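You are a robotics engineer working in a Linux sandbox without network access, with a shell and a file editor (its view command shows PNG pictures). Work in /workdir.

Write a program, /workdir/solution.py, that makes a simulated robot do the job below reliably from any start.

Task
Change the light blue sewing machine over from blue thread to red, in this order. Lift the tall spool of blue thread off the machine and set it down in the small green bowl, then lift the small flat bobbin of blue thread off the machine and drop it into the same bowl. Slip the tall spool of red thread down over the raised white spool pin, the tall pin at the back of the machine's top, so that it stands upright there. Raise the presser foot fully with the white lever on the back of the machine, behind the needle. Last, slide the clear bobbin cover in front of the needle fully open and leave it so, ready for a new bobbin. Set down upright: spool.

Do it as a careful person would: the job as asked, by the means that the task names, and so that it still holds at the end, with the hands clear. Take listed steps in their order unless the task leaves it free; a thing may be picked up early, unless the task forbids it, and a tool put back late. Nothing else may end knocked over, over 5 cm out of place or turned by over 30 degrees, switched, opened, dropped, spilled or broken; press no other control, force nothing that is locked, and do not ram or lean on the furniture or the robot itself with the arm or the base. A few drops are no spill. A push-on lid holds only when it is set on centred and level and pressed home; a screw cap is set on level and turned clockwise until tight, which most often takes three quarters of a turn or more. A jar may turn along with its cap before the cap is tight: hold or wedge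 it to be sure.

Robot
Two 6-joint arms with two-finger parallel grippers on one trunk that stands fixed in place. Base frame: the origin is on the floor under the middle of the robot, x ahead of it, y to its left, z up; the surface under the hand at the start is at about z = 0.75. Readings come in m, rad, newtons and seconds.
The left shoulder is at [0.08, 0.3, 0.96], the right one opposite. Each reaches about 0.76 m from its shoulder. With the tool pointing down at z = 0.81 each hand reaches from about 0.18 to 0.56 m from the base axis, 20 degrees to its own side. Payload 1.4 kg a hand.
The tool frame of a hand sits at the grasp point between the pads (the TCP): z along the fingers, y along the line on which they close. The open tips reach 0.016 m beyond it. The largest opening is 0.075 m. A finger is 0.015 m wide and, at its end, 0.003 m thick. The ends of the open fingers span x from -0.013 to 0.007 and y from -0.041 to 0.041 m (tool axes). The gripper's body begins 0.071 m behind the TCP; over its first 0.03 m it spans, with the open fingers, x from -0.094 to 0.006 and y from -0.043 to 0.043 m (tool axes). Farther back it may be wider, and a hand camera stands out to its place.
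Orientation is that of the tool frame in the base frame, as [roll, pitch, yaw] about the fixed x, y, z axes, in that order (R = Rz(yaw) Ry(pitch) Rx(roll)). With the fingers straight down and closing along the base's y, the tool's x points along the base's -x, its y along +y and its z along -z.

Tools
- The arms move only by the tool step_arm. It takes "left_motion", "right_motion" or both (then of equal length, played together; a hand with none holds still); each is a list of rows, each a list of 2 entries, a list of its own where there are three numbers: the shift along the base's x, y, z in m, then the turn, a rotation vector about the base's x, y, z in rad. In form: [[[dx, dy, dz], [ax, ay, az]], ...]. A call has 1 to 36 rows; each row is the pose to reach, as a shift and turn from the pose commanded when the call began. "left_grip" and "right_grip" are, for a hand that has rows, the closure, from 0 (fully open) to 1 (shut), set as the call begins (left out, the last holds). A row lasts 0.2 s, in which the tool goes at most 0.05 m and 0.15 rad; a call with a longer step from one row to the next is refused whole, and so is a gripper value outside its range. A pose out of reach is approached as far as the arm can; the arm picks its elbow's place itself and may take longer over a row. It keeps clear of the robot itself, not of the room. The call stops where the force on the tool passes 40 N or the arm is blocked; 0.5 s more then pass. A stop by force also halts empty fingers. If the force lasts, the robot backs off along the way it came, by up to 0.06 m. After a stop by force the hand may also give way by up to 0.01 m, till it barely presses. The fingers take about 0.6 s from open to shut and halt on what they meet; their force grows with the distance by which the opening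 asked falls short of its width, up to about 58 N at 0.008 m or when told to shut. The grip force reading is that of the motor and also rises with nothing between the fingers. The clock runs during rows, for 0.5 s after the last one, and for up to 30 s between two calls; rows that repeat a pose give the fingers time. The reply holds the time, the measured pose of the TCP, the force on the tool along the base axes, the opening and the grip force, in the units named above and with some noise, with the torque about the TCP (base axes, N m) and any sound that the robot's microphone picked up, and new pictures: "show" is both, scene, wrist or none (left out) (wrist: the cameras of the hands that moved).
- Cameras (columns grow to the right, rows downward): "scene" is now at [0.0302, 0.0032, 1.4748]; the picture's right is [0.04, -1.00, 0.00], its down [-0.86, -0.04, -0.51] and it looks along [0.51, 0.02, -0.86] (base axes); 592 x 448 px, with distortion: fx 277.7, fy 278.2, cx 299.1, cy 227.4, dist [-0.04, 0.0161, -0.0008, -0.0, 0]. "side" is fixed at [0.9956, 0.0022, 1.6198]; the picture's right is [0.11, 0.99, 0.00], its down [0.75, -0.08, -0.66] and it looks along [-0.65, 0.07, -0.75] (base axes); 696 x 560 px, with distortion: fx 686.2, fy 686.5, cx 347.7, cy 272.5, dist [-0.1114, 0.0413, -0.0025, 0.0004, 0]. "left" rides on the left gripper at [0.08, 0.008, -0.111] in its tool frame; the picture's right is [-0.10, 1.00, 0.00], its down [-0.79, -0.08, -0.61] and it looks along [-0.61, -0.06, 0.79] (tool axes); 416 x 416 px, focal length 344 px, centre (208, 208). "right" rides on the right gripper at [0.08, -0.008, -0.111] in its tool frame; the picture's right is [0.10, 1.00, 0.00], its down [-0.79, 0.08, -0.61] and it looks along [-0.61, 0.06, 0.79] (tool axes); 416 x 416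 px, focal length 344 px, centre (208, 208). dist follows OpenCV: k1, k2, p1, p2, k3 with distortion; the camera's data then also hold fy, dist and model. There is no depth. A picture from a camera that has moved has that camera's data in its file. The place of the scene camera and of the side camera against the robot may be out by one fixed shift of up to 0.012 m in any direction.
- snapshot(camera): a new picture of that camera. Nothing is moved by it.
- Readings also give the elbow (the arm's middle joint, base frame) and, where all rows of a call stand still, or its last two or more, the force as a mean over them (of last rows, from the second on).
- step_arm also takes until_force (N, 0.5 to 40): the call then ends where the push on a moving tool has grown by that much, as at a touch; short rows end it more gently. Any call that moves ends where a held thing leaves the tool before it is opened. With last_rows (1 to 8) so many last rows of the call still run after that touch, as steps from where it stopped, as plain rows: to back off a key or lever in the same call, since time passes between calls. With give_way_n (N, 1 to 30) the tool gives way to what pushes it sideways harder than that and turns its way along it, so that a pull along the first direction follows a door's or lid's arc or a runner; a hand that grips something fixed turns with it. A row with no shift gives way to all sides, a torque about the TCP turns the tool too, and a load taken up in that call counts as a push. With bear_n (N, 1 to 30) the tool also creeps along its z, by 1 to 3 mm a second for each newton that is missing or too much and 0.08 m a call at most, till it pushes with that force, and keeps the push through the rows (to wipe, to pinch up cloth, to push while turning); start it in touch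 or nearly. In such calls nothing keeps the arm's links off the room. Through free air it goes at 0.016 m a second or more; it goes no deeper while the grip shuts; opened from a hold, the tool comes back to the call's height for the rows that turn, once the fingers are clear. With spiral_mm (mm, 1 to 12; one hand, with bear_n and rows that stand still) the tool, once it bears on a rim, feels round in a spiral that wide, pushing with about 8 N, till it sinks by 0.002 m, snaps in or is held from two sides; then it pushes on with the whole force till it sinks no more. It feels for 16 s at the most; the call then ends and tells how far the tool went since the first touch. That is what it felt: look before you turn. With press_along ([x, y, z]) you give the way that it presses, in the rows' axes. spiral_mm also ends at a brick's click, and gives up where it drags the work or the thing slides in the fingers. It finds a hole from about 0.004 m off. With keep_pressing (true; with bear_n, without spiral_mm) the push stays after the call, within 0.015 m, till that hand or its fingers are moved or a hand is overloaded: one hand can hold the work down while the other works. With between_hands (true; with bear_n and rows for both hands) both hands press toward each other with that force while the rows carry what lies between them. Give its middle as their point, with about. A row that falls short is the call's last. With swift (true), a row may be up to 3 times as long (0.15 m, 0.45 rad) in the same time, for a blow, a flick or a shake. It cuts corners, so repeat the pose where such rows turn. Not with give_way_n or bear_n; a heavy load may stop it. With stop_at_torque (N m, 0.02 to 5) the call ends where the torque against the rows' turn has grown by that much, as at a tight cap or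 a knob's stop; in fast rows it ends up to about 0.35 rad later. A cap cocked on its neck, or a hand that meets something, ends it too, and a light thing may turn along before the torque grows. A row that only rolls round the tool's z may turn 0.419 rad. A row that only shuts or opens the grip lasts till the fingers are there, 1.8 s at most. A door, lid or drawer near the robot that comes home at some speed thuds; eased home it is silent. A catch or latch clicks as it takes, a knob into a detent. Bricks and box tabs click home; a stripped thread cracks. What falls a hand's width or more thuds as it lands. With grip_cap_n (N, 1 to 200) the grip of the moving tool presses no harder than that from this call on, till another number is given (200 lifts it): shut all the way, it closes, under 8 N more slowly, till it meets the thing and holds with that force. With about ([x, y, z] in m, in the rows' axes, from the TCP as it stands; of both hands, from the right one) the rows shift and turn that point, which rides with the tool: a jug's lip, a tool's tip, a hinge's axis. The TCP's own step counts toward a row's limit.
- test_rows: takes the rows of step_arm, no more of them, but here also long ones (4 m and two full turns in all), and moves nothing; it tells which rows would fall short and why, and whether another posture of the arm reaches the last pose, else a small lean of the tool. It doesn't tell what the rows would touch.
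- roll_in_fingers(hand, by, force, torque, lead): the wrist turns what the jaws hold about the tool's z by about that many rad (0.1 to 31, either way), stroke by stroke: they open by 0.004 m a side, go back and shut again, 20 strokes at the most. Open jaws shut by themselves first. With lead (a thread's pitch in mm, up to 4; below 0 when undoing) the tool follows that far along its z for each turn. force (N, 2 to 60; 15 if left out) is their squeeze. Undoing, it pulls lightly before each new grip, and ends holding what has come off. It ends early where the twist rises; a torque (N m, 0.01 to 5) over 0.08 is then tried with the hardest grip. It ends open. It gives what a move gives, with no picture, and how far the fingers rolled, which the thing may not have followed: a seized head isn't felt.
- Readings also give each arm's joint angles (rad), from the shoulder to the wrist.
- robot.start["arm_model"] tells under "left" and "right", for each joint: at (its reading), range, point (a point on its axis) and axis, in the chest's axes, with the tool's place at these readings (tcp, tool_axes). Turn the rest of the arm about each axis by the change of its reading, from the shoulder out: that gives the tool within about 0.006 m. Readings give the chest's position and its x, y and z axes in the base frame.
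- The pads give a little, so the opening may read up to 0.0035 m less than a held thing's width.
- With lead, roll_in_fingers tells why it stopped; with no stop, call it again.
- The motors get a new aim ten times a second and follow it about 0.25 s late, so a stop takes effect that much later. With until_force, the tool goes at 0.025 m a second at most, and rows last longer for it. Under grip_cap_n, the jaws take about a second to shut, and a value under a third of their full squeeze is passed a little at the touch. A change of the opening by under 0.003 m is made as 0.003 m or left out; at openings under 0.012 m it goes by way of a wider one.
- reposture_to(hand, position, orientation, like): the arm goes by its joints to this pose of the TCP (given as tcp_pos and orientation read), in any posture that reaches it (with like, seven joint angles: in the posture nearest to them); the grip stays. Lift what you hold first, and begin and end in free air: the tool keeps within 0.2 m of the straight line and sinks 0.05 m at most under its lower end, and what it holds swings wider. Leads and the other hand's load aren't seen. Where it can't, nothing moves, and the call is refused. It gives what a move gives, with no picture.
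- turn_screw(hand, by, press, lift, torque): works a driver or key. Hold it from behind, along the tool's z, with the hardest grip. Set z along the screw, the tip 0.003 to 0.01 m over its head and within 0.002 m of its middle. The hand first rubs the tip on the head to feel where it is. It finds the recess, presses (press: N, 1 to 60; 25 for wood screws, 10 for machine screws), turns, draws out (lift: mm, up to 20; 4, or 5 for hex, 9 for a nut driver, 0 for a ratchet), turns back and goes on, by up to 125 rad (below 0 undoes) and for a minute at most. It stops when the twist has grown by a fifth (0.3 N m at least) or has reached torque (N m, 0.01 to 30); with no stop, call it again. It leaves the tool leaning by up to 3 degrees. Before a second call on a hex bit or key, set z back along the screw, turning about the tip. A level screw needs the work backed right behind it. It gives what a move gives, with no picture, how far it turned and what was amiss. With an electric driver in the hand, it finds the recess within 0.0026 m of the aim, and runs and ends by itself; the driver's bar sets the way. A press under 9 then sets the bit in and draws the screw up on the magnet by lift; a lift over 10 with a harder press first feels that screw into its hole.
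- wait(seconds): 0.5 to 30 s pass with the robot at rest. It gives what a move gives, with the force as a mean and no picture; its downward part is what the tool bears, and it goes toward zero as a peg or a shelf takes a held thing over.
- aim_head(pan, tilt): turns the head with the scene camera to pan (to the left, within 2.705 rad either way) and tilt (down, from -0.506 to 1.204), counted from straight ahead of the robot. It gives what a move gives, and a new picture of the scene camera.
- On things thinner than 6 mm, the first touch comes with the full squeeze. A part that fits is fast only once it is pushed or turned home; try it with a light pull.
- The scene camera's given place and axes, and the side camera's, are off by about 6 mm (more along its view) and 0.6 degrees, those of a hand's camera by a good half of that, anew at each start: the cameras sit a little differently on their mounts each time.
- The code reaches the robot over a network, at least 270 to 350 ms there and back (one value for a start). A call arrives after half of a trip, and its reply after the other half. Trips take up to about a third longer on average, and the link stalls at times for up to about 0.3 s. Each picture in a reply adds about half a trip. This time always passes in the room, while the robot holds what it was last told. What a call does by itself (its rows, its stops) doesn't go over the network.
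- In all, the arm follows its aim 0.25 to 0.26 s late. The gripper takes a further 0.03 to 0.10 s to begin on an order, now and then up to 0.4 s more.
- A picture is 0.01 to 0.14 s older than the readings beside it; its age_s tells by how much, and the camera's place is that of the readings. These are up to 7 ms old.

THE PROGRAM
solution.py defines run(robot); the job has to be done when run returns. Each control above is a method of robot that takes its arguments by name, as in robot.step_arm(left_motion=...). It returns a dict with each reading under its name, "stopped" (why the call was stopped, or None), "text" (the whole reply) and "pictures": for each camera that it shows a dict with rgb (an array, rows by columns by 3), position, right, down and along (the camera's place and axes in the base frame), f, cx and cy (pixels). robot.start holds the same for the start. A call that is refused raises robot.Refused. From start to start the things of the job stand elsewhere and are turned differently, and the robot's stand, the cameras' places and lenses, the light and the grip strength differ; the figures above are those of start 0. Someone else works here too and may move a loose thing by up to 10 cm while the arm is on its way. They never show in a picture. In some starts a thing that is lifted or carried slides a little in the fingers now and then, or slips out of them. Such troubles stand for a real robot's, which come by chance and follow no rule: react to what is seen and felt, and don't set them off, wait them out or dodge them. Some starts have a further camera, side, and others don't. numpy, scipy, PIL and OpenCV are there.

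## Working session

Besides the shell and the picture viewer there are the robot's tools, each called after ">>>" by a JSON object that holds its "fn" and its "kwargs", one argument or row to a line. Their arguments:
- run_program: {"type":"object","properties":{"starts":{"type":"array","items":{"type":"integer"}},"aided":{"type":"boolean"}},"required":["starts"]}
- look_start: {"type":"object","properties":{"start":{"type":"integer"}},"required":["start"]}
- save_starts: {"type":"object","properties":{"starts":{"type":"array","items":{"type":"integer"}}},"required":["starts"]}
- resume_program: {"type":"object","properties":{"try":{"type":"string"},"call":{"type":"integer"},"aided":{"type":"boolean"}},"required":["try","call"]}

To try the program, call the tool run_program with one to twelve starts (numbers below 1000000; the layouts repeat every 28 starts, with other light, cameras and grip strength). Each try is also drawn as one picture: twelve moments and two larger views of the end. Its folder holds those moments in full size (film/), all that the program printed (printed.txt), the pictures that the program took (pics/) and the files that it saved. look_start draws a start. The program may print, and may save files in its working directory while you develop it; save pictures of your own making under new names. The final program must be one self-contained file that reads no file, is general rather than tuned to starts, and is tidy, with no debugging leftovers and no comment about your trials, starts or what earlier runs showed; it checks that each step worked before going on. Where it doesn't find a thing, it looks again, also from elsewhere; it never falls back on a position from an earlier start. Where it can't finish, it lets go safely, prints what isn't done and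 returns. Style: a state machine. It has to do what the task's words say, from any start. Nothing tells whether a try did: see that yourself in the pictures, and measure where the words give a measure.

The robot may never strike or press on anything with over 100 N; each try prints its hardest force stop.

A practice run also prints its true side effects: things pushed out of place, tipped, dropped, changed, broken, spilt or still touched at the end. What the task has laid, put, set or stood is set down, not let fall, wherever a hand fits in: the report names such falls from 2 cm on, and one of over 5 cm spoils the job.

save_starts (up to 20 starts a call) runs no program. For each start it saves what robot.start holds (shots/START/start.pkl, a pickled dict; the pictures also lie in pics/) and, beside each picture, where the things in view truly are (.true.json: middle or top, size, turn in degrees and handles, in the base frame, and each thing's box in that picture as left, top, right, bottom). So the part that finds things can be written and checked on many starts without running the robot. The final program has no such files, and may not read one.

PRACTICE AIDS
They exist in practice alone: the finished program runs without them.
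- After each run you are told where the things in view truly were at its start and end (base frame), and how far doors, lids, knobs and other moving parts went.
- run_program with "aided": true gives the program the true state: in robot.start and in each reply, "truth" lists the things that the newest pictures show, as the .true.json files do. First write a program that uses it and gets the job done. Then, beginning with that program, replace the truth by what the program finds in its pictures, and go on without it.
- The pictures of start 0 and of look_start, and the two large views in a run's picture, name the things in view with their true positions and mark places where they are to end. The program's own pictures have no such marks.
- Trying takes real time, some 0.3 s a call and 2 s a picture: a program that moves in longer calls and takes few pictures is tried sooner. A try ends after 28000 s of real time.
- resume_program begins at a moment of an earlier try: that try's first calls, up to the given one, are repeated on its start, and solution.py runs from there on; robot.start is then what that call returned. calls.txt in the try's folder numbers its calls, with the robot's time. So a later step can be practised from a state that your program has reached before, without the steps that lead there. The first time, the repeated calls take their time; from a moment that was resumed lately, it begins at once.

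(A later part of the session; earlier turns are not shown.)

```bash
cd /workdir && cat src/a_geom.py src/b_shapes.py src/c_models.py
```

```text
"""Change a sewing machine over from blue thread to red.

The arms' readings are some degrees off, so each arm is calibrated against the machine itself: a model of the
machine's edges is fitted to the hand camera's pictures. All work is planned in the machine's frame, whose origin lies
on the table under the spool pin, with x toward the handwheel, y toward the machine's back and z up.
The job itself is the state machine at the end of the file.
"""
import itertools

import cv2
import numpy as np
from scipy.spatial.transform import Rotation

MM = 0.001
DEGREE = np.pi / 180
ALONG, BACK, UP = np.eye(3)


# ---------------------------------------------------------------- geometry
# A pose is a 4x4 matrix. A twist is (shift, turn) about the origin of its frame. Most helpers also take stacks.

def mm(*values):
    return np.array(values, float) * MM


def length(v):
    return np.linalg.norm(v, axis=-1)


def unit(v):
    v = np.asarray(v, float)
    return v / np.maximum(length(v), 1e-12)[..., None]


def dot(a, b):
    return np.sum(a * b, axis=-1)


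def skew(v):
    return np.cross(np.eye(3), np.asarray(v, float)[..., None, :])


def rotm(v):
    K, half_turns = skew(v), length(v)[..., None, None] / np.pi
    return np.eye(3) + np.sinc(half_turns) * K + 0.5 * np.sinc(half_turns / 2) ** 2 * (K @ K)


def rotv(R):
    return Rotation.from_matrix(R.reshape(-1, 3, 3)).as_rotvec().reshape(R.shape[:-1])


def nearest_rotation(M):
    u, _, vt = np.linalg.svd(M)
    return u @ vt


def pose(position=(0, 0, 0), R=np.eye(3)):
    T = np.zeros(np.broadcast_shapes(np.shape(position)[:-1], R.shape[:-2]) + (4, 4))
    T[..., :3, :3], T[..., :3, 3], T[..., 3, 3] = R, position, 1
    return T


def place(T):
    return T[..., :3, 3]


def axes(T):
    return T[..., :3, :3]


def inv(T):
    R = axes(T).swapaxes(-1, -2)
    return pose(-dot(R, place(T)[..., None, :]), R)


def apply(T, points):
    points = np.asarray(points, float)
    return points @ axes(T).swapaxes(-1, -2) + (place(T)[..., None, :] if points.ndim > 1 else place(T))


def shifted(T, shift):
    return pose(place(T) + shift, axes(T))


def twist_pose(d):
    return pose(d[..., :3], rotm(d[..., 3:]))


def pose_twist(T):
    return np.concatenate([place(T), rotv(axes(T))], -1)


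def difference(A, B):
    """The shift and the turn, along the outer frame's axes, that take pose B to pose A."""
    return np.concatenate([place(A) - place(B), rotv(axes(A) @ axes(B).swapaxes(-1, -2))], -1)


def between(A, B, shares):
    step = np.outer(shares, difference(B, A))
    return pose(place(A) + step[:, :3], rotm(step[:, 3:]) @ axes(A))


def spread(shift, turn):
    """Covariance of a twist from standard deviations in mm and degrees."""
    return np.diag(np.r_[np.ones(3) * shift * MM, np.ones(3) * turn * DEGREE] ** 2 + 1e-14)


def carried(covariance, T):
    """The covariance of a twist in the frame T, as one in the frame that T is given in."""
    A = np.block([[axes(T), skew(place(T)) @ axes(T)], [np.zeros((3, 3)), axes(T)]])
    return A @ covariance @ A.T


def level(heading):
    """The level direction of this heading in degrees."""
    heading = np.radians(heading)
    return np.stack([np.cos(heading), np.sin(heading), 0 * heading], -1)


def heading_of(v):
    return np.degrees(np.arctan2(v[..., 1], v[..., 0]))


def turned(degrees, axis=UP):
    return pose(R=rotm(np.multiply.outer(np.radians(degrees), axis)))


def hand_pose(position, heading, pitch, roll=0.0):
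    """Tool pose with the fingers pointing along `heading` and `pitch` degrees below level."""
    return pose(position) @ turned(heading) @ turned(np.add(pitch, 90), BACK) @ turned(roll)


def grid(*ranges):
    """All combinations of the values, as one array for each range."""
    return np.array(list(itertools.product(*ranges)), float).T


# ---------------------------------------------------------------- shapes
# Things are found by their edges. Each edge names the colour mix that rises when one leaves the thing across it.

LIGHTER, DARKER, LESS_BLUE, BLUER, LESS_RED, LESS_NAVY, LESS_GREEN, WARMER, ANY_CHANGE = range(9)
COLOUR_MIX = np.array([[.35, .45, .2], [-.35, -.45, -.2], [1, 0, -1], [-1, 0, 1], [-.8, 1, 0], [.4, .6, -.8],
                       [.8, -1.3, .5], [1, .3, -.6], [.2, .3, .5]], np.float32)


class Shape:
    """Edge samples of a rigid thing, given in mm in its own frame."""

    def __init__(self):
        self.parts = []

    def _add(self, name, mix, painted, centre, tangent, face1, face2, radius):
        centre = np.atleast_2d(centre) * MM
        vectors = [np.broadcast_to(unit(v), centre.shape) for v in (tangent, face1, face2)]
        numbers = [np.broadcast_to(v, len(centre)) for v in (radius * MM, mix, painted, name)]
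        self.parts.append([centre] + vectors + numbers)

    def ridge(self, name, mix, centre, tangent, face1, face2, radius=0.0):
        """A rounded edge between two faces; it shows where it lies on the outline."""
        self._add(name, mix, False, centre, tangent, face1, face2, radius)

    def mark(self, name, mix, centre, outward, face):
        """A change of colour on a face; it shows where the face does."""
        self._add(name, mix, True, centre, np.cross(face, outward), face, outward, 0.0)

    def line(self, name, mix, start, end, outward, face, step=0.7):
        """A straight edge that shows wherever `face` does."""
        self._add(name, mix, True, along(start, end, step), np.subtract(end, start), face, outward, 0.0)

    def rod(self, name, mix, start, end, radius, step=1.0):
        """The two sides of a round bar."""
        axis = unit(np.subtract(end, start))
        a = unit(np.cross(axis, [0.6, 0.64, 0.48]))
        faces = [a, np.cross(axis, a), -a, -np.cross(axis, a), a]
        for face1, face2 in zip(faces, faces[1:]):
            self.ridge(name, mix, along(start, end, step), axis, face1, face2, radius)

    def rim(self, name, mix, centre, face, radius):
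        """The round end of a bar."""
        out = fan(face, radius)
        self.ridge(name, mix, centre + radius * out, np.cross(face, out), face, out)

    def lathe(self, name, mix, profile):
        """A body of revolution about z; the profile of (radius, z) runs from the bottom round to the top."""
        ways = unit(np.diff(profile, axis=0))
        for (radius, z), before, after in zip(profile[1:], ways, ways[1:]):
            out = fan(UP, radius)
            self.ridge(name, mix, radius * out + z * UP, np.cross(UP, out),
                       before[1] * out - before[0] * UP, after[1] * out - after[0] * UP)

    def disc(self, name, mix, centre, face, radius):
        out = fan(face, radius)
        self.mark(name, mix, centre + radius * out, out, face)

    def band(self, name, mix, centre, outward, radius):
        """A change of colour round a bar."""
        out = fan(outward, radius)
        self.mark(name, mix, centre + radius * out, outward, out)

    def panel(self, name, mix, corners, face, step=1.5):
        corners = np.array(corners, float)
        for a, b in zip(corners, np.roll(corners, -1, 0)):
            self.mark(name, mix, along(a, b, step), (a + b) / 2 - corners.mean(0), face)

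    def slab(self, name, mix, profile, front, back, rounding):
        """A profile in x and z, drawn out from y = front(points) to y = back, with its edges rounded."""
        points, normals, corners = rounded_outline(profile)
        tangents, radius = np.cross(normals, [0, 1, 0]), rounding(points)
        for y, side in ((front(points), -1), (back, 1)):
            centre = points - radius[:, None] * normals
            centre[:, 1] = y - side * radius
            self.ridge(name, mix, centre, tangents, normals, [0, side, 0], radius)
        for centre, face1, face2, bend in corners:
            ends = [centre + [0, y, 0] for y in (front(centre[None])[0] + 4, back - 4)]
            self.ridge(name, mix, along(*ends, 2.0), [0, 1, 0], face1, face2, bend)

    def done(self):
        (self.centre, self.tangent, self.face1, self.face2,
         self.radius, self.mix, self.painted, self.name) = map(np.concatenate, zip(*self.parts))
        return self

    def outline(self, eye):
        """Every sample's place and outward direction as seen from `eye`, and whether it shows."""
        to_eye = unit(eye - self.centre)
        distance = np.linalg.norm(eye - self.centre, axis=1)
        lean = self.radius / distance
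        seen1, seen2 = dot(self.face1, to_eye) - lean, dot(self.face2, to_eye) - lean
        out = unit(np.cross(self.tangent, to_eye))
        out *= np.where(dot(out, self.face1 + self.face2) < 0, -1, 1)[:, None]
        points = self.centre + self.radius[:, None] * (out + lean[:, None] * to_eye)
        out = np.where(self.painted[:, None], self.face2, out)
        shows = np.where(self.painted, seen1 > 0.2, seen1 * seen2 < 0)
        return points, out, shows

    def edges(self, eye):
        """Indices, places, outward directions and colour mixes of the samples that show."""
        points, out, shows = self.outline(eye)
        index = np.flatnonzero(shows)
        return index, points[index], out[index], self.mix[index]


def along(start, end, step):
    start, end = np.asarray(start, float), np.asarray(end, float)
    count = max(1, int(np.linalg.norm(end - start) / step + 0.37))
    return start + np.outer((np.arange(count) + 0.5) / count, end - start)


def fan(axis, radius):
    """Directions all round an axis, about a millimetre apart at this radius."""
    a = unit(np.cross(axis, [0.6, 0.64, 0.48]))
    turn = np.linspace(0, 2 * np.pi, int(np.clip(6.1 * radius, 16, 120)), endpoint=False)
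    return np.outer(np.cos(turn), a) + np.outer(np.sin(turn), np.cross(unit(axis), a))


def rounded_outline(profile):
    """Samples of an anticlockwise polygon of (x, z, corner radius): points, normals and the convex corners."""
    vertices = np.array([[x, 0, z] for x, z, _ in profile], float)
    ways = unit(np.roll(vertices, -1, 0) - vertices)
    faces = np.cross([0, 1, 0], ways)
    arcs, corners = [], []
    for i, (_, _, bend) in enumerate(profile):
        side = np.sign(faces[i] @ ways[i - 1])
        centre = vertices[i] - side * bend * (faces[i - 1] + faces[i]) / (1 + faces[i - 1] @ faces[i])
        normals = unit(along(faces[i - 1], faces[i], 1.7 / bend))
        arcs.append((centre + side * bend * faces[i - 1], centre + side * bend * normals, normals,
                     centre + side * bend * faces[i]))
        if side > 0:
            corners.append((centre, faces[i - 1], faces[i], bend))
    points, normals = [], []
    for i, (_, arc, arc_normals, end) in enumerate(arcs):
        straight = along(end, arcs[(i + 1) % len(arcs)][0], 2.0)
        points += [arc, straight]
        normals += [arc_normals, np.tile(faces[i], (len(straight), 1))]
    return np.concatenate(points), np.concatenate(normals), corners


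# ---------------------------------------------------------------- the things

class Machine(Shape):
    """The sewing machine's outline and markings, without the parts of it that hide one another."""

    BODY = [(56.8, 30, 3), (58.4, 235.8, 11.2), (-196.9, 235.8, 13.6), (-197.4, 150.7, 59.3), (-187.5, 125.9, 14.3),
            (-110.8, 125.9, 8.9), (-109.5, 161.8, 14.5), (-29.7, 161.8, 17.5), (-29.7, 67, 21.3), (-213.7, 67, 4),
            (-213.7, 25.2, 17.8), (-105.9, 25.2, 1), (-105.9, 30, 1)]
    BASE = [(59.6, 2.8, 2.5), (59.6, 40.4, 3), (-107.4, 40.4, 3), (-107.4, 12.7, 1), (-207.5, 12.7, 3),
            (-207.5, 2.8, 2.5)]
    SCREWS = [(-173.1, 199.5), (-63, 199.5), (36.9, 199.5), (16.4, 89.6), (-163.5, 45.4)]
    FRONT, REAR, BASE_FRONT, BASE_REAR = -78.9, 18.9, -82.4, 22.4
    DIAL, DIAL_RADIUS = np.array([-77.2, -92.5, 197.9]), 24.8
    AIR, IN_BODY, IN_BASE, IN_DIAL = range(4)

    def __init__(self):
        super().__init__()
        self.slab('body', LESS_BLUE, self.BODY, self.front, self.REAR,
                  lambda p: np.where((p[:, 2] < 80) & (p[:, 0] < 0), 4.2, 5.5))
        self.slab('base', WARMER, self.BASE, lambda p: np.full(len(p), self.BASE_FRONT), self.BASE_REAR,
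                  lambda p: np.full(len(p), 2.0))
        for y, face in ((self.FRONT, -BACK), (self.REAR, BACK)):
            self.mark('joint', LIGHTER, along((-102, y, 40.8), (50, y, 40.8), 2), UP, face)
        for x, z in self.SCREWS:
            self.disc('screw', BLUER, (x, self.REAR, z), BACK, 2.8)
        for name, mix, face, y, (x0, x1, z0, z1) in (('label', BLUER, BACK, 19.2, (-10.4, 39.6, 118.4, 140.6)),
                                                     ('slot', LIGHTER, BACK, 18.9, (-153.9, -144.3, 139.4, 161.5)),
                                                     ('plate', LIGHTER, -BACK, -79.1, (-43.2, 47.5, 186.5, 208.4))):
            self.panel(name, mix, [(x0, y, z0), (x1, y, z0), (x1, y, z1), (x0, y, z1)], face)
        self.rim('dial', BLUER, self.DIAL, -BACK, self.DIAL_RADIUS)
        self.rim('dial', BLUER, self.DIAL + 12.6 * BACK, BACK, self.DIAL_RADIUS)
        self.disc('well', LIGHTER, (-148.3, -52, 64.2), UP, 12.3)
        self.done()
        self.section = np.zeros((320, 300), np.uint8)
        for kind, profile in ((self.IN_BODY, self.BODY), (self.IN_BASE, self.BASE)):
            cv2.fillPoly(self.section, [np.int32(np.rint(rounded_outline(profile)[0][:, [2, 0]] + [0, 230]))], kind)

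    def front(self, p):
        return self.FRONT + 0.4 * np.maximum(169.2 - p[:, 2], 0) * ((p[:, 0] < -90) & (p[:, 2] > 100))

    def solid(self, points):
        """Which part of the machine each point lies in."""
        p = points.reshape(-1, 3) / MM
        x, y, z = p.T
        kind = self.section[np.clip(np.rint(x + 230).astype(int), 0, 319), np.clip(np.rint(z).astype(int), 0, 299)]
        kind = kind * np.where(kind == self.IN_BODY, (y > self.front(p)) & (y < self.REAR),
                               (y > self.BASE_FRONT) & (y < self.BASE_REAR))
        in_dial = np.hypot(x - self.DIAL[0], z - self.DIAL[2]) < self.DIAL_RADIUS - 1
        kind[in_dial & (y > self.DIAL[1] + 2) & (y < self.FRONT)] = self.IN_DIAL
        return kind.reshape(points.shape[:-1])

    def hides(self, points, eye):
        ray = np.arange(6, 280, 6)[:, None] * MM * unit(eye - points)[:, None]
        return self.solid(points[:, None] + ray).any(1)

    def edges(self, eye):
        index, points, out, mix = super().edges(eye)
        name, painted = self.name[index], self.painted[index]
        off = np.where(painted[:, None], 4 * self.face1[index] + np.outer(name == 'joint', 2 * UP), 1.5 * out)
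        start = points + off * MM
        hidden = self.hides(start, eye) | (self.solid(start) != self.AIR) & (name != 'dial') & ~painted
        behind = self.solid(start[:, None] - np.arange(6, 280, 6)[:, None] * MM * unit(eye - points)[:, None])
        behind = behind[np.arange(len(index)), (behind != self.AIR).argmax(1)] * ~painted
        mix = np.where((name == 'body') & (behind == self.IN_BASE), DARKER, mix)
        faint = np.where(name == 'body', np.isin(behind, (self.IN_BODY, self.IN_DIAL)),
                         (name == 'base') & ((behind != self.AIR) | (points[:, 2] < 5 * MM)))
        keep = ~hidden & ~faint
        return index[keep], points[keep], out[keep], mix[keep]


MACHINE = Machine()

# A finger's outline as the hand camera sees it, in the tool frame, with y counted outward from the pad.
FINGER_OUTLINE = np.array([(-43.6, 0, -39.8), (-31, 0, -20.8), (-17.3, 0, 1), (-4.6, 0, 15.2), (6.3, 0, 15.2),
                           (6.3, 2.7, 15.2), (8.9, 5.9, -15.1), (8.9, 19.2, -46.8)])


def on_finger(points, side, gap):
    return (np.asarray(points, float) + [0, gap / MM / 2, 0]) * [1, side, 1]


def fingers_shape(gap):
    shape = Shape()
    for side in (-1, 1):
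        corners = on_finger(FINGER_OUTLINE, side, gap)
        outwards = [(-1, 0, .5)] * 3 + [-side * BACK, UP, side * BACK, side * BACK]
        for a, b, outward in zip(corners, corners[1:], outwards):
            shape.line('finger', LIGHTER, a, b, outward, (.6, 0, -.8))
    return shape.done()


TOP = 236 * MM
PIN, PIN_RADIUS, PIN_HEIGHT = pose(mm(-0.4, 0.5, 236)), 2.85, 46.2
WINDER = pose(mm(19.2, -23.1, 240))
KNOB = pose(mm(41, -19.7, 236))
BOWL_WALL = np.array([(0, 6), (24, 6), (40, 12), (52, 26), (58, 44)], float)
BOWL_OUTSIDE = [(28, 4), (40, 9), (49, 17), (55, 27), (58.5, 38), (59.3, 44.5), (58, 46), (55, 46)]


def bowl_shape():
    shape = Shape()
    shape.lathe('wall', LESS_GREEN, np.array(BOWL_OUTSIDE, float))
    return shape.done()


def pin_shape():
    shape = Shape()
    shape.rod('shaft', ANY_CHANGE, 4 * UP, 35 * UP, 2.4)
    shape.rod('cap', ANY_CHANGE, 38 * UP, 44 * UP, PIN_RADIUS)
    shape.rim('cap', ANY_CHANGE, PIN_HEIGHT * UP, UP, 1.5)
    return shape.done()


def reel_shape(mix, radius, low, high):
    """Thread wound between two flanges."""
    shape = Shape()
    shape.rod('side', mix, (low + 1) * UP, (high - 1) * UP, radius)
    shape.band('flange', mix, high * UP, UP, radius)
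    shape.band('flange', mix, low * UP, -UP, radius)
    return shape.done()


BOWL, BARE_PIN, BOBBIN = bowl_shape(), pin_shape(), reel_shape(LESS_NAVY, 8.85, 1.5, 9.9)
SPOOL = {'blue': reel_shape(LESS_NAVY, 11.8, 3.1, 41.1), 'red': reel_shape(LESS_RED, 11.8, 3.1, 41.1)}
```

```bash
cd /workdir && cat src/d_view.py src/e_chain.py
```

```text
# ---------------------------------------------------------------- pictures and edge fitting

class View:
    """A picture with its lens. `camera` is its pose as the robot reports it."""

    def __init__(self, picture):
        self.rgb = np.asarray(picture['rgb'], np.float32)
        self.height, self.width = self.rgb.shape[:2]
        self.focal = np.array([picture['f'], picture.get('fy', picture['f'])])
        self.centre = np.array([picture['cx'], picture['cy']]) - 0.5
        self.dist = np.array(picture.get('dist', np.zeros(5)), float)
        self.camera = pose(picture['position'], nearest_rotation(np.c_[picture['right'], picture['down'], picture['along']]))
        self.clear = np.zeros((self.height, self.width), np.uint8)
        self.clear[3:-3, 3:-3] = 1
        self._slopes = {}

    def project(self, points):
        xy = points[..., :2] / np.maximum(points[..., 2:], 0.005)
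        if self.dist.any():
            k1, k2, p1, p2, k3 = self.dist
            x, y = xy[..., :1], xy[..., 1:]
            r2 = np.minimum(x * x + y * y, 4.0)
            xy = xy * (1 + r2 * (k1 + r2 * (k2 + r2 * k3))) + np.concatenate(
                [2 * p1 * x * y + p2 * (r2 + 2 * x * x), p1 * (r2 + 2 * y * y) + 2 * p2 * x * y], -1)
        return xy * self.focal + self.centre

    def rays(self, pixels):
        xy = (np.asarray(pixels, float).reshape(-1, 1, 2) - self.centre) / self.focal
        xy = cv2.undistortPoints(xy, np.eye(3), self.dist)[:, 0]
        return np.c_[xy, np.ones(len(xy))]

    def hide(self, points, margin):
        """Leave the convex hull of these points out of all fits."""
        points = apply(inv(self.camera), points)
        if points[:, 2].max() < 0.02:
            return
        hull = cv2.convexHull(np.clip(np.rint(self.project(points)), -5000, 5000).astype(np.int32))
        cv2.fillConvexPoly(self.clear, hull, 0)
        cv2.polylines(self.clear, [hull], True, 0, 2 * margin + 1)

    def is_clear(self, pixels):
        return self.at(self.clear, pixels) > 0

    def colours(self, pixels):
        spots = np.asarray(pixels, np.float32).reshape(len(pixels), -1, 2)
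        found = cv2.remap(self.rgb, spots, None, cv2.INTER_LINEAR, borderMode=cv2.BORDER_REPLICATE)
        return found.reshape(np.shape(pixels)[:-1] + (3,))

    def tint(self, name):
        """How well each pixel has this colour, from 0 to 1."""
        smooth = cv2.GaussianBlur(self.rgb, (0, 0), 0.7)
        logs = np.log(smooth + 10)
        greys = logs[np.ptp(logs, axis=2) < 0.2]
        r, g, b = np.moveaxis(logs - np.median(greys - greys.mean(1, keepdims=True), 0), 2, 0)
        ramp = lambda value, start, end: np.clip((value - start) / (end - start), 0, 1)
        return {'light blue': ramp(b - r, .1, .22) * ramp(b - r, .6, .45) * ramp(smooth[..., 2], 70, 100),
                'green': ramp(g - (r + b) / 2, .04, .08) * ramp(b - r, -.25, -.12) * ramp(g - b, -.04, .02),
                'red': ramp(r - g, .35, .6) * ramp(g - b, .28, .16),
                'blue': ramp(b - r, .3, .5) * ramp(b - g, .18, .3)}[name]

    def at(self, image, pixels):
        u = np.clip(np.rint(pixels[..., 0]).astype(int), 0, self.width - 1)
        v = np.clip(np.rint(pixels[..., 1]).astype(int), 0, self.height - 1)
        return image[v, u]

    def slopes(self, blur):
        """Per colour mix and pixel the direction of the edge there, of length 0 (none) to 1 (strong)."""
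        if blur not in self._slopes:
            smooth = cv2.GaussianBlur(self.rgb, (0, 0), blur)
            brightness = smooth.max(2)[None, :, :, None] + 60
            slope = np.stack([np.moveaxis(np.gradient(smooth, axis=a) @ COLOUR_MIX.T, 2, 0) for a in (1, 0)], -1)
            slope *= 2.5 * blur / brightness
            self._slopes[blur] = slope / (np.linalg.norm(slope, axis=-1, keepdims=True) + 0.09)
        return self._slopes[blur]


class Fit:
    """The pose of a shape in a camera's frame, found from a guess with the covariance of a twist in the shape's frame."""

    def __init__(self, view, shape, guess, covariance, search=True):
        self.view, self.shape, self.guess, self.pose = view, shape, guess, guess
        self.covariance = covariance
        self.information = np.zeros((6, 6))
        self.seen = self.found = self.names = ()
        if search:
            self._search()
        for reach in (4.0, 3.0, 2.0, 2.0):
            self._refine(reach)

    @property
    def count(self):
        return int(np.sum(self.found))

    @property
    def share(self):
        return self.count / max(len(self.found), 1)

    def share_of(self, *names):
        chosen = np.isin(self.names, names)
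        return float(np.mean(self.found[chosen])) if chosen.any() else 0.0

    def _samples(self, spacing):
        """The edge samples that show, about `spacing` pixels apart: pixels, normals and how they follow a twist."""
        index, points, out, mix = self.shape.edges(place(inv(self.pose)))
        at = lambda p: self.view.project(apply(self.pose, p))
        pixels = at(points)
        cell = np.c_[np.floor(pixels / spacing), mix]
        keep = np.unique(cell, axis=0, return_index=True)[1]
        keep = keep[apply(self.pose, points[keep])[:, 2] > 0.02]
        index, points, out, mix, pixels = index[keep], points[keep], out[keep], mix[keep], pixels[keep]
        by_shift = np.stack([(at(points + 1e-5 * e) - pixels) / 1e-5 for e in np.eye(3)], -1)
        normals = unit(np.einsum('nij,nj->ni', by_shift, self.shape.tangent[index])[:, ::-1] * [1, -1])
        normals *= np.sign(np.einsum('ni,nij,nj->n', normals, by_shift, out))[:, None]
        by_twist = np.concatenate([by_shift, np.cross(points[:, None], by_shift)], -1)
        return index, points, pixels, normals, mix, by_twist

    def _search(self):
        """Annealed random search for the pose whose edges agree best with the picture."""
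        _, points, pixels, normals, mix, by_twist = self._samples(5.0)
        near = np.all((pixels > -60) & (pixels < [self.view.width + 60, self.view.height + 60]), 1)
        if near.sum() < 8:
            return
        random = np.random.default_rng(0)
        pick = random.permutation(np.flatnonzero(near))[:260]
        points, normals, mix, by_twist = points[pick], normals[pick], mix[pick], by_twist[pick]
        root = np.linalg.cholesky(self.covariance)
        motion = np.einsum('ni,nij->nj', normals, by_twist) @ root
        squares, modes = np.linalg.eigh(motion.T @ motion / len(pick))
        sway = np.sqrt(np.maximum(squares, 1e-9))
        blurs = [b for b in (6.0, 3.0) if b < sway.max() / 1.5] + [1.5, 1.5]
        trials = random.normal(size=(int(np.clip(np.prod(1 + 2.5 * sway / blurs[0]) * 12, 500, 12000)), 6)) * 1.3
        trials[0] = 0
        for blur in blurs[:1] + blurs:
            at = self.view.project(apply(self.guess @ twist_pose(trials @ (root @ modes).T), points))
            u = np.clip(np.rint(at[..., 0]).astype(int), 0, self.view.width - 1)
            v = np.clip(np.rint(at[..., 1]).astype(int), 0, self.view.height - 1)
            slope = self.view.slopes(blur)[mix, v, u]
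            rise, aslant = dot(slope, normals), dot(slope, normals[:, ::-1] * [1, -1])
            agree = np.where(mix == ANY_CHANGE, np.abs(rise), rise) - 0.7 * np.abs(aslant)
            score = np.where(self.view.clear[v, u], np.maximum(agree, 0), 0.15).sum(1) - 0.4 * dot(trials, trials)
            best = trials[np.argsort(-score)[:16]]
            jitter = np.minimum(0.5 * blur / sway, 0.7) * random.normal(size=(50, 16, 6)) * random.random((50, 16, 1))
            trials = np.r_[best, (best + jitter).reshape(-1, 6)]
        self.pose = self.guess @ twist_pose(root @ modes @ best[0])

    def _refine(self, reach):
        """Measure each edge across its line, within `reach` pixels, and fit the pose to the measurements."""
        index, _, pixels, normals, mix, by_twist = self._samples(3.0)
        keep = self.view.is_clear(pixels + 2 * normals) & self.view.is_clear(pixels - 2 * normals)
        index, pixels, normals, mix, by_twist = index[keep], pixels[keep], normals[keep], mix[keep], by_twist[keep]
        self.names, self.found = self.shape.name[index], np.zeros(len(index), bool)
        if len(index) < 6:
            return
        across = np.arange(-reach - 2.5, reach + 2.51, 0.5)
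        spots = (pixels[:, None, None] + across[None, :, None, None] * normals[:, None, None]
                + np.array([-1.0, 0, 1])[None, None, :, None] * (normals[:, ::-1] * [1, -1])[:, None, None])
        colours = self.view.colours(spots).mean(2)
        kernel = np.array([-.15, -.3, -.35, -.2, 0, .2, .35, .3, .15])
        change = np.lib.stride_tricks.sliding_window_view(colours / (colours.max((1, 2), keepdims=True) + 60), 9, 1) @ kernel
        rise = np.where((mix == ANY_CHANGE)[:, None], 0.7 * length(change), dot(change, COLOUR_MIX[mix][:, None]))
        left, middle, right = rise[:, :-2], rise[:, 1:-1], rise[:, 2:]
        places = across[5:-5]
        peaks = np.where((middle >= left) & (middle > right), middle, 0)
        k = (peaks * np.exp(-0.5 * (places / reach) ** 2)).argmax(1)
        n = np.arange(len(k))
        bend = np.minimum(left[n, k] - 2 * middle[n, k] + right[n, k], -1e-9)
        offset = places[k] + 0.25 * np.clip((left[n, k] - right[n, k]) / bend, -1, 1)
        strength = np.clip((peaks[n, k] - 0.025) / 0.06, 0, 1)
        J = np.einsum('ni,nij->nj', normals, by_twist)
        prior = np.linalg.inv(self.covariance)
        so_far, step = pose_twist(inv(self.guess) @ self.pose), np.zeros(6)
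        for _ in range(5):
            error = offset - J @ step
            weight = strength / (1 + (error / (0.3 * reach)) ** 2) ** 2 / 0.8 ** 2
            self.information = J.T @ (J * weight[:, None])
            step = np.linalg.solve(self.information + prior, J.T @ (weight * offset) - prior @ so_far)
        self.pose = self.pose @ twist_pose(step)
        self.found = (strength > 0.15) & (np.abs(offset - J @ step) < 1.2)
        self.seen = index, pixels, normals, offset, weight, J


# ---------------------------------------------------------------- kinematics and calibration

class Chain:
    """An arm's joints as the robot describes them. Takes one posture or a stack of them."""

    WEIGHTS = np.array([1, 1, 1, 0.2, 0.2, 0.2])

    def __init__(self, model, chest):
        self.used = np.flatnonzero(np.any(model['axis'], 1))
        self.rest = np.array(model['at'])[self.used]
        self.points = apply(chest, model['point'])[self.used]
        self.ways = unit(model['axis'])[self.used] @ axes(chest).T
        self.tool = chest @ pose(model['tcp'], nearest_rotation(np.transpose(model['tool_axes'])))
        self.screws = np.zeros((6, 4, 4))
        self.screws[:, :3, :3], self.screws[:, :3, 3] = skew(self.ways), np.cross(self.points, self.ways)
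        self.low, self.high = np.array(model['range'])[self.used].T + [[0.05], [-0.05]]
        upper_arm, forearm = unit(np.diff(self.points[1:4], axis=0))
        self.straight_elbow = self.rest[2] - np.arccos(upper_arm @ forearm)
        self.low[2] = self.straight_elbow + 0.3
        self.elbow_up = np.where(np.arange(6) == 2, self.straight_elbow + 0.02, -np.inf)

    def forward(self, q):
        """The tool's pose, and a point on and the direction of each joint's axis."""
        angles = (q - self.rest)[..., None, None]
        links = np.eye(4) + np.sin(angles) * self.screws + (1 - np.cos(angles)) * (self.screws @ self.screws)
        for j in range(1, 6):
            links[..., j, :, :] = links[..., j - 1, :, :] @ links[..., j, :, :]
        return (links[..., 5, :, :] @ self.tool, dot(axes(links), self.points[:, None]) + place(links),
                dot(axes(links), self.ways[:, None]))

    def jacobian(self, q):
        """The tool's pose, and for each joint the shift and turn that it gives the tool."""
        tool, points, ways = self.forward(q)
        return tool, np.concatenate([np.cross(ways, place(tool)[..., None, :] - points), ways], -1)

    def solve(self, target, q, limited=True):
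        """The postures for the target poses, starting from q, and whether they get there."""
        shape = target.shape[:-2]
        q, target = np.broadcast_to(q, shape + (6,)).reshape(-1, 6).copy(), target.reshape(-1, 4, 4)
        busy, size = np.arange(len(q)), np.zeros(len(q))
        for _ in range(30):
            tool, J = self.jacobian(q[busy])
            miss = difference(target[busy], tool) * self.WEIGHTS
            size[busy] = length(miss)
            J = J * self.WEIGHTS
            damping = (2e-5 + 0.05 * size[busy] ** 2)[:, None, None] * np.eye(6)
            step = np.linalg.solve(J @ J.swapaxes(1, 2) + damping, J @ miss[..., None])[..., 0]
            new = q[busy] + step * np.minimum(1, 0.4 / (np.abs(step).max(1, keepdims=True) + 1e-9))
            new = np.clip(new, self.low, self.high) if limited else np.maximum(new, self.elbow_up)
            moving = length(new - q[busy]) > 2e-4
            q[busy], busy = new, busy[moving]
            if not len(busy):
                break
        return q.reshape(shape + (6,)), size.reshape(shape) < 0.5 * MM

    def sharpened(self, q, reading):
        """Coarse joint readings, bettered by the finer reading of the tool's pose."""
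        tool, J = self.jacobian(q)
        J = J * self.WEIGHTS
        return q + np.linalg.solve(J @ J.T + 1e-3 * np.eye(6), J @ (difference(reading, tool) * self.WEIGHTS))

    def slack(self, q):
        """How far the postures keep from the joints' ends, in rad."""
        return np.minimum(q - self.low, self.high - q).min(-1)


class Calibration:
    """Where an arm's hand truly is in the machine's frame, learnt from poses measured with its camera.

    The errors are the joints' offsets, a twist of the arm's root and a twist of the tool. What they leave over is
    taken as a smooth function of the posture (a Gaussian process).
    """

    PRIOR = np.diag(np.r_[np.radians([.6, .6, .6, 4.5, 2, 2.5]), mm(9, 9, 9), np.radians([.6, .6, 1]),
                          mm(2, 2, 2), np.radians([.4, .4, .4])] ** 2)
    BEND_WEIGHTS, BEND_DAMPING = np.array([1, 1, 1, 0.43, 0.43, 0.43]), 1.45e-4
    LEFT_OVER, REACH, NOISE = spread(1.0, 0.2), 0.5, spread(0.2, 0.06)

    def __init__(self, chain, base):
        self.chain, self.base = chain, base
        self.errors = np.zeros(18)
        self.postures, self.seen, self.noise = np.zeros((0, 6)), np.zeros((0, 4, 4)), np.zeros((0, 6, 6))
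        self.slopes, self.precision, self.weights = np.zeros((0, 18)), np.zeros((0, 0)), np.zeros((0, 6))

    def deflection(self, q, errors=None):
        """By how much the links stand off the motors: the offsets, and a bend that makes up for their shift at rest."""
        offsets = (self.errors if errors is None else errors)[..., :6]
        moved = place(self.chain.forward(self.chain.rest + offsets)[0]) - place(self.chain.tool)
        J = self.chain.jacobian(q)[1] * self.BEND_WEIGHTS
        bend = np.linalg.solve(J @ J.swapaxes(-1, -2) + self.BEND_DAMPING * np.eye(6), J[..., :3])
        return offsets - dot(bend, moved[..., None, :])

    def _root(self, errors):
        return twist_pose(errors[..., 6:12]) @ self.base

    def _rigid(self, q, errors):
        return self._root(errors) @ self.chain.forward(q + self.deflection(q, errors))[0] @ twist_pose(errors[..., 12:])

    def _slopes(self, q):
        nudged = self._rigid(q[..., None, :], self.errors + 1e-5 * np.eye(18))
        return pose_twist(inv(self._rigid(q, self.errors))[..., None, :, :] @ nudged).swapaxes(-1, -2) / 1e-5

    def _likeness(self, q):
        return np.exp(-0.5 * (length(q[..., None, :] - self.postures) / self.REACH) ** 2)

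    def _left_over(self, q):
        return twist_pose(self._likeness(q) @ self.weights @ self.LEFT_OVER)

    def tool(self, q):
        return self._rigid(q, self.errors) @ self._left_over(q)

    def joints(self, q):
        return apply(self._root(self.errors), self.chain.forward(q + self.deflection(q))[1])

    def solve(self, target, q):
        """The readings at which the tool is truly at the target poses, and whether it gets there."""
        from_root, elbow = inv(self._root(self.errors)), np.eye(6)[2]
        links = q + self.deflection(q)
        for _ in range(2):
            goal = from_root @ target @ inv(twist_pose(self.errors[12:]) @ self._left_over(q))
            links, reached = self.chain.solve(goal, links, limited=False)
            q = np.maximum(links, self.chain.elbow_up + 0.8)
            for _ in range(6):
                deflection = self.deflection(q)
                miss, slope = links - q - deflection, (self.deflection(q + 1e-3 * elbow) - deflection) / 1e-3
                q = q + miss - slope * np.clip(miss[..., 2:3] / np.maximum(1 + slope[..., 2:3], 0.15), -0.3, 0.3)
                q = np.maximum(q, self.chain.elbow_up)
        return q, reached & (length(miss) < 1e-3) & (self.slack(q) > 0)

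    def slack(self, q):
        """How far the postures keep from the joints' ends and from the arm's farthest reach, in rad."""
        bent = [q[..., 2] + more + self.deflection(q + more * np.eye(6)[2])[..., 2] for more in (0, -0.1)]
        return np.minimum(self.chain.slack(q), np.minimum(bent[0] - self.chain.straight_elbow - 0.22, 10 * (bent[0] - bent[1])))

    def doubt(self, q):
        """Covariance of the tool's pose, as a twist in its own frame."""
        J = self._slopes(q)
        shared = J @ self.PRIOR @ self.slopes.T + np.kron(self._likeness(q), self.LEFT_OVER)
        return J @ self.PRIOR @ J.T + self.LEFT_OVER + self.NOISE - shared @ self.precision @ shared.T

    def learn(self, q, tool, covariance):
        self.postures, self.seen = np.r_[self.postures, [q]], np.r_[self.seen, [tool]]
        self.noise = np.r_[self.noise, [covariance + self.NOISE]]
        count = len(self.postures)
        noise = np.einsum('ij,iab->iajb', np.eye(count), self.noise).reshape(6 * count, -1)
        unexplained = noise + np.kron(self._likeness(self.postures), self.LEFT_OVER)
        for _ in range(4 if count < 6 else 1):
            self.slopes = self._slopes(self.postures).reshape(-1, 18)
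            misses = pose_twist(inv(self._rigid(self.postures, self.errors)) @ self.seen).ravel()
            self.precision = np.linalg.inv(self.slopes @ self.PRIOR @ self.slopes.T + unexplained)
            weights = self.precision @ (misses + self.slopes @ self.errors)
            self.errors, self.weights = self.PRIOR @ self.slopes.T @ weights, weights.reshape(-1, 6)
```

```bash
cd /workdir && cat src/f_room.py src/g_arm.py src/h_find.py
```

```text
# ---------------------------------------------------------------- keeping clear

def box(x, y, z):
    """The distance function of a box, given by its spans in mm."""
    low, high = np.transpose([x, y, z]) * MM

    def distance(points):
        out = np.abs(points - (low + high) / 2) - (high - low) / 2
        return length(np.maximum(out, 0)) + np.minimum(out.max(-1), 0)
    return distance


def post(foot, radius, height):
    """The distance function of a cylinder that stands on the pose `foot`; sizes in mm."""
    def distance(points):
        p = apply(inv(foot), points)
        out = np.stack([length(p[..., :2]) - radius * MM, np.abs(p[..., 2] - height * MM / 2) - height * MM / 2], -1)
        return length(np.maximum(out, 0)) + np.minimum(out.max(-1), 0)
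    return distance


def dish(foot):
    """The distance function of the bowl's wall."""
    def distance(points):
        p = apply(inv(foot), points)
        p = np.stack([length(p[..., :2]), p[..., 2]], -1)[..., None, :]
        a, way = BOWL_WALL[:-1] * MM, np.diff(BOWL_WALL, axis=0) * MM
        return length(p - a - np.clip(dot(p - a, way) / dot(way, way), 0, 1)[..., None] * way).min(-1) - 2 * MM
    return distance


class Room:
    """What the arms keep clear of, by name, in the machine's frame."""

    def __init__(self, base):
        plate = box((-150, 165), (-420, 420), (800, 865))
        mast = box((-100, 0), (-50, 50), (800, 1600))
        self.solids = {
            'table': lambda points: points[..., 2],
            'plate': lambda points: plate(apply(inv(base), points)),
            'mast': lambda points: mast(apply(inv(base), points)),
            'top': box((-198, 59), (-79, 19), (162, 236)),
            'head': box((-198, -110), (-71, 19), (126, 170)),
            'pillar': box((-30, 59), (-79, 19), (0, 170)),
            'bed': box((-214, 60), (-80, 20), (0, 67)),
            'foot': box((-208, 60), (-88, 23), (0, 41)),
            'needle': box((-163, -135), (-42, 0), (67, 126)),
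            'stitch dial': box((-103, -52), (-95, -79), (172, 223)),
            'tension dial': box((-140, -126), (-85, -79), (190, 218)),
            'reverse lever': box((-7, 17), (-97, -79), (90, 112)),
            'handwheel': box((59, 84), (-62, 2), (158, 222)),
            'plugs': box((59, 100), (-65, 0), (0, 110)),
            'thread guide': box((-150, -118), (-12, 10), (236, 252)),
            'lever': box((-159, -139), (19, 62), (120, 172)),
            'pin': post(PIN, PIN_RADIUS, PIN_HEIGHT),
            'bobbin': post(WINDER, 10, 11.5),
            'spindle': post(WINDER, 3, 17),
            'knob': post(KNOB, 7.5, 14),
        }

    def distance(self, points, ignore=()):
        return np.min([solid(points) for name, solid in self.solids.items() if name not in ignore], 0)


def finger_points():
    """Points on a finger, with y counted outward from its pad."""
    sections = np.array([(-71, -70, 24), (-45, -47, 19), (-15, -28, 6), (1, -17.3, 4.5), (15.2, -4.6, 3)])
    points = []
    for z in (15.2, 10, 4, -3, -11, -20, -30, -43, -57, -71):
        top, thickness = (np.interp(z, sections[:, 0], column) for column in sections.T[1:])
        points += [(x, y, z) for x in np.linspace(top, 6.5, 3) for y in (0, thickness)]
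    return np.array(points)


def hand_balls(gap, camera):
    """Centres in the tool frame, and radii, of balls that fill a hand and its camera."""
    fingers = [on_finger(finger_points(), side, gap) * MM for side in (-1, 1)]
    body = grid((-82, -56, -31, -6), (-33, -11, 11, 33), (-86,)).T * MM
    motor = grid((-44,), (0,), (-120, -145, -170)).T * MM
    cube = apply(camera, grid((-12.5, 12.5), (-12.5, 12.5), (-25, 0)).T * MM)
    stalk = np.linspace(mm(-10, 0, -130), cube.mean(0), 5)
    parts = [(np.concatenate(fingers), 0), (body, 15), (motor, 36), (cube, 0), (stalk, 12.5)]
    return np.concatenate([p for p, _ in parts]), np.concatenate([np.full(len(p), r * MM) for p, r in parts])


def hand_hulls(gap, camera):
    """The corners, in the tool frame, of convex pieces that make up a hand; the camera's arm comes last."""
    hulls = [grid((-94, 7), (-75, 75), (-100, -68)).T * MM]
    for side in (-1, 1):
        finger = on_finger(np.r_[finger_points(), FINGER_OUTLINE], side, gap)
        hulls += [finger[(finger[:, 2] > low) & (finger[:, 2] < high)] * MM for low, high in ((-21, 16), (-47, -14), (-72, -39))]
    return hulls + [np.r_[apply(camera, grid((-15, 15), (-15, 15), (-27, 2)).T * MM), grid((0,), (-8, 8), (-120, -140)).T * MM]]


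def arm_balls(joints):
    """Centres and radii of balls along the forearm and the wrist."""
    shares = np.linspace(0, 1, 6)[:, None]
    forearm = joints[..., 2:3, :] * (1 - shares) + joints[..., 3:4, :] * shares
    return np.concatenate([forearm, joints[..., 4:5, :]], -2), np.full(7, 45 * MM)


# ---------------------------------------------------------------- an arm

class Trouble(Exception):
    """A step could not be carried out."""


class Arm:
    """Moves one arm in the machine's frame, and looks through its camera."""

    LAG = np.array([6, 12, 9, 5, 5, 5]) * 1e-3       # by so much each joint trails its command
    PLAY = np.array([2.8, 0, 0, 0, 0, 0]) * 1e-3     # the first joint has no weight on it to take up its play
    SETTLING = 0.6 * DEGREE                          # the most that a link's deflection changes in a row
    OPEN = 75 * MM

    def __init__(self, robot, side):
        self.robot, self.side = robot, side
        start = robot.start
        self.chain = Chain(start['arm_model'][side], pose(start['chest position'], np.transpose(start['chest axes'])))
        self.q = self.chain.rest
        self._read(start)
        self.command = self.reading
        self.calibration = self.room = self.other = self.held = None
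        view = View(start['pictures'][side])
        guess = inv(view.camera) @ self.reading
        fit = Fit(view, fingers_shape(self.gap), guess, carried(spread([2, 2, 4], 0.2), inv(guess)))
        self.camera = inv(fit.pose if fit.share > 0.5 else guess)

    def settle_in(self, room, base, other):
        self.room, self.calibration, self.other = room, Calibration(self.chain, base), other

    @property
    def tool(self):
        return self.calibration.tool(self.q)

    def _read(self, reply):
        value = lambda name: np.array(reply[f'{self.side}_{name}'], float)
        self.reading = pose(value('tcp_pos'), Rotation.from_euler('xyz', value('orientation')).as_matrix())
        motors = self.chain.sharpened(value('joint angles')[self.chain.used], self.reading)
        self.q = np.clip(self.q, motors - self.PLAY, motors + self.PLAY)
        self.gap, self.squeeze, self.force = float(value('finger_gap')), value('grasp_force'), value('contact_force')

    # ------------------------------------------------------------ moving

    def _send(self, commands, **options):
        rows = difference(commands, self.command)
        reply = self.robot.step_arm(**{f'{self.side}_motion': rows.reshape(-1, 2, 3).tolist()}, **options)
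        self._read(reply)
        self.command = self.reading if reply['stopped'] else commands[-1]
        return reply

    def _lag(self):
        return self.chain.solve(self.command, self.q, limited=False)[0] - self.q

    def follow(self, postures, afresh=False, **options):
        """Go through the postures, one a row, leading each joint by its lag. Tells whether nothing stopped the arm."""
        postures = self._unhurried(postures)
        lag = np.clip(self._lag(), -self.LAG, self.LAG) if afresh else self._lag()
        leads = []
        for step in np.diff(np.r_[[self.q], postures], axis=0):
            way = np.sign(step) * (np.abs(step) > 3e-4)
            ahead = np.maximum(way * lag, -self.LAG)
            lag = np.where(way, way * np.maximum(ahead, np.minimum(ahead + 2 * np.abs(step), self.LAG)), lag)
            leads.append(lag)
        commands = self._in_short_steps((postures + leads)[[*range(len(leads)), -1]])
        before = postures[np.abs(postures[:, 0] - postures[-1, 0]) > 3 * self.PLAY[0]]
        self.q = before[-1] if len(before) else self.q
        return not any(self._send(commands[i:i + 36], **options)['stopped'] for i in range(0, len(commands), 36))

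    def _unhurried(self, postures):
        """The same way with rows put in wherever the links would not settle as fast as the motors move."""
        if self.calibration is None:
            return postures
        way = np.r_[[self.q], postures]
        counts = np.abs(np.diff(self.calibration.deflection(way), axis=0)).max(1) // self.SETTLING + 1
        return np.concatenate([np.linspace(a, b, int(n) + 1)[1:] for a, b, n in zip(way, postures, counts)])

    def _in_short_steps(self, postures):
        commands = [self.command]
        for command in self.chain.forward(postures)[0]:
            count = self._rows_for(commands[-1], command, 45 * MM, 0.14)
            commands += list(between(commands[-1], command, np.arange(1, count + 1) / count))
        return np.array(commands[1:])

    @staticmethod
    def _rows_for(A, B, shift, turn):
        step = difference(A, B)
        return int(max(length(step[:3]) / shift, length(step[3:]) / turn)) + 1

    def sweep(self, start, end):
        """Postures on the joints' straight way, a row apart."""
        tools = self.chain.forward(np.linspace(start, end, 5))[0]
        steps = difference(tools[1:], tools[:-1])
        count = int(4 * max(length(steps[:, :3]).max() / (32 * MM), length(steps[:, 3:]).max() / 0.11)) + 1
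        return np.linspace(start, end, count + 1)[1:]

    def clearance(self, q, gap=None, ignore=(), held=None):
        """The least distance to the room at each posture. `held` is the pose of a spool in the tool frame."""
        centres, radii = hand_balls(self.gap if gap is None else gap, self.camera)
        links, link_radii = arm_balls(self.calibration.joints(q))
        if held is not None:
            centres, radii = np.r_[centres, apply(held, np.outer([10, 22, 34], UP) * MM)], np.r_[radii, mm(16, 16, 16)]
        points = np.concatenate([apply(self.calibration.tool(q), centres), links], -2)
        radii = np.r_[radii, link_radii]
        clear = (self.room.distance(points, ignore) - radii).min(-1)
        if 'other arm' not in ignore:
            others, other_radii = self.other.balls()
            apart = length(points[..., ::3, None, :] - others) - other_radii - radii[::3, None]
            clear = np.minimum(clear, apart.min((-1, -2)))
        return clear

    def balls(self):
        """Centres and radii of a few balls that hold the forearm and the hand with room to spare."""
        links, radii = arm_balls(self.calibration.joints(self.q))
        hand = apply(self.tool, [mm(0, 0, -15), mm(-40, 0, -85), mm(-40, 0, -150), place(self.camera)])
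        return np.r_[links, hand], np.r_[radii + 25 * MM, mm(65, 85, 65, 50)]

    def rate(self, tools, gap, ignore=(), margin=3 * MM):
        """The cost of working through each row of tool poses; infinite where the arm cannot reach or does not fit."""
        q, reached = self.calibration.solve(tools, self.chain.rest)
        reached = reached.all(-1)
        cost = np.full(reached.shape, np.inf)
        if reached.any():
            q = q[reached]
            clear = np.concatenate([self.clearance(some, gap, (*ignore, 'other arm')).min(-1)
                                    for some in np.array_split(q, len(q) // 200 + 1)])
            tight = 0.1 / (self.calibration.slack(q).min(-1) + 0.03) + 2 * margin / np.maximum(clear, margin)
            cost[reached] = np.where(clear > margin, tight, np.inf)
        return cost

    def bearing(self, point):
        """The heading from the shoulder to a point."""
        return heading_of(point - self.calibration.joints(self.q)[0])

    def _is_free(self, start, end, margin):
        """Whether the joints' straight way keeps `margin` clear, or as clear as its ends do."""
        tools = self.chain.forward(np.array([start, end]))[0]
        way = np.linspace(start, end, self._rows_for(*tools, 12 * MM, 0.06) + 2)
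        clear = self.clearance(way, held=self.held)
        from_start = np.r_[0, np.cumsum(length(np.diff(place(self.chain.forward(way)[0]), axis=0)))]
        eased = np.minimum(clear[0] + 0.1 * from_start, clear[-1] + 0.1 * (from_start[-1] - from_start))
        return np.all(clear >= np.minimum(margin, eased - 1.5 * MM))

    def _route(self, goal, margin):
        """Postures to go by: none if the way is free, or else the cheapest of some raised and drawn-back ones."""
        if self._is_free(self.q, goal, margin):
            return []
        ends = self.calibration.tool(np.array([self.q, goal]))
        vias = []
        for end, q in zip(ends, (self.q, goal)):
            rise, retreat, aside = grid((0, 40, 100, 180, 280), (0, 50, 120, 200), (-80, 0, 80)) * MM
            backward = -unit(end[:3, 2] * [1, 1, 0])
            shifts = np.outer(rise, UP) + np.outer(retreat, backward) + np.outer(aside, np.cross(UP, backward))
            postures, reached = self.calibration.solve(shifted(end, shifts), q)
            postures = postures[reached]
            vias.append([q] + list(postures[self.clearance(postures, held=self.held) > margin]))
        cost = lambda *way: length(np.diff(way, axis=0) * [2, 2, 1.5, 1, 1, 0.5]).sum()
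        known = {}

        def is_free(a, b):
            key = a.tobytes() + b.tobytes()
            if key not in known:
                known[key] = self._is_free(a, b, margin)
            return known[key]
        for a, b in sorted(itertools.product(*vias), key=lambda via: cost(self.q, *via, goal)):
            if len(known) < 400 and is_free(self.q, a) and is_free(b, goal) and is_free(a, b):
                return [a, b]
        raise Trouble(f'the {self.side} arm finds no free way')

    def travel(self, goal, margin=25 * MM):
        """Go to a posture, round whatever is in the way."""
        stops = [self.q, *self._route(goal, margin), goal]
        way = [self.sweep(a, b) for a, b in zip(stops, stops[1:]) if length(a - b) > 1e-6]
        if way and not self.follow(np.concatenate(way), afresh=True):
            raise Trouble(f'the {self.side} arm was stopped on its way')

    def posture_for(self, target):
        q, reached = self.calibration.solve(target, self.q)
        if not np.all(reached):
            raise Trouble(f'out of the {self.side} arm\'s reach')
        return q

    def glide(self, target, step=8 * MM, **options):
        """Go straight to a pose, by `step` a row. Tells whether nothing stopped the arm."""
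        count = self._rows_for(self.tool, target, step, step / 0.15)
        way = between(self.tool, target, np.arange(1, count + 1) / count)
        return self.follow(self.calibration.solve(way, self.q)[0], **options)

    def nudge(self, target, point=(0, 0, 0)):
        """A small correction, for the place of a point of the tool above all. The first joint sits out the finest."""
        now, *nudged = self.calibration.tool(self.q + 1e-4 * np.eye(7, 6, -1)) @ pose(point)
        miss = difference(target @ pose(point), now)
        weights = 1 / np.r_[mm(0.3, 0.3, 0.3), np.radians([1, 1, 3])]
        freedom = np.array([0.03 * (length(miss[:3]) > 5 * MM), 0.05, 0.08, 0.05, 0.04, 0.03])
        J = difference(np.array(nudged), now) / 1e-4 * weights * freedom[:, None]
        step = freedom * np.linalg.solve(J @ J.T + np.eye(6), J @ (miss * weights))
        return self.follow(self.q + np.outer([0.5, 1], step))

    def home_in(self, target, tolerance=1 * MM, point=(0, 0, 0), tries=6):
        """Go straight to a pose and correct until the readings agree. Tells whether they do."""
        miss = lambda: length(apply(target, point) - apply(self.tool, point))
        free = miss() < 5 * MM or self.glide(target)
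        for _ in range(tries):
            if free and miss() > tolerance:
                free = self.nudge(target, point)
        return free and miss() <= tolerance

    def set_gap(self, gap, **options):
        closure = float(np.clip(1 - gap / self.OPEN, 0, 1))
        self._send(self.command[None], **{f'{self.side}_grip': closure}, **options)

    # ------------------------------------------------------------ looking

    def picture(self, beside_other=False):
        """A picture taken at rest, without the hand itself and, if asked, without the other hand."""
        view = View(self._send(self.command[None], show='wrist')['pictures'][self.side])
        view.camera = self.tool @ self.camera
        for hull in hand_hulls(self.gap, self.camera)[:-1]:
            view.hide(apply(self.tool, hull), 2)
        for hull in hand_hulls(self.other.gap, self.other.camera) if beside_other else ():
            view.hide(apply(self.other.tool, hull), 4)
        return view

    def correct(self, view):
        """Fit the machine in a picture just taken and learn from it. Tells whether the fit was good."""
        doubt = carried(2 * self.calibration.doubt(self.q) + spread(0.7, 0.15), self.tool)
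        fit = Fit(view, MACHINE, inv(view.camera), doubt)
        good = fit.count >= 40 and fit.share > 0.55
        if good:
            tool = inv(self.camera @ fit.pose)
            noise = np.linalg.inv(fit.information + np.linalg.inv(spread(50, 10)))
            self.calibration.learn(self.q, tool, carried(noise, inv(tool)))
            view.camera = self.tool @ self.camera
        return good

    def look(self, beside_other=False):
        view = self.picture(beside_other)
        self.correct(view)
        return view

    def pose_to_see(self, point, heading, elevation, distance, below=8, roll=0):
        """Tool poses from which the camera sees a point `below` degrees under the middle of the upright picture."""
        sight = hand_pose(point, heading, elevation, roll) @ pose(-np.multiply.outer(distance, UP))
        return sight @ turned(90) @ turned(np.negative(below), ALONG) @ inv(self.camera)


# ---------------------------------------------------------------- finding things

TABLE_HEIGHT = 0.75


def find_machine(view):
    """The machine's pose in the base frame from a picture of the scene camera, or None."""
    inside = grid(range(-205, 60, 26), (-72, -30, 12), (55, 140, 175, 230)).T * MM
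    inside = inside[MACHINE.solid(inside) == MACHINE.IN_BODY]
    tint = view.tint('light blue') * view.clear
    x, y, yaw = grid(np.arange(0.3, 0.95, 0.02), np.arange(-0.6, 0.7, 0.02), range(0, 360, 15))
    guesses = pose(np.c_[x, y, np.full(len(x), TABLE_HEIGHT)]) @ turned(yaw)
    scores = np.concatenate([view.at(tint, view.project(apply(inv(view.camera) @ some, inside))).mean(1)
                             for some in np.array_split(guesses, 20)])
    fits = []
    for _ in range(4):
        best = scores.argmax()
        fits.append(Fit(view, MACHINE, inv(view.camera) @ guesses[best], spread([15, 12, 7], [0.6, 0.6, 5])))
        scores[np.abs((yaw - yaw[best] + 180) % 360 - 180) < 20] = 0
    fit = max(fits, key=lambda fit: fit.count * fit.share)
    return view.camera @ fit.pose if fit.count > 30 and fit.share > 0.55 else None
```

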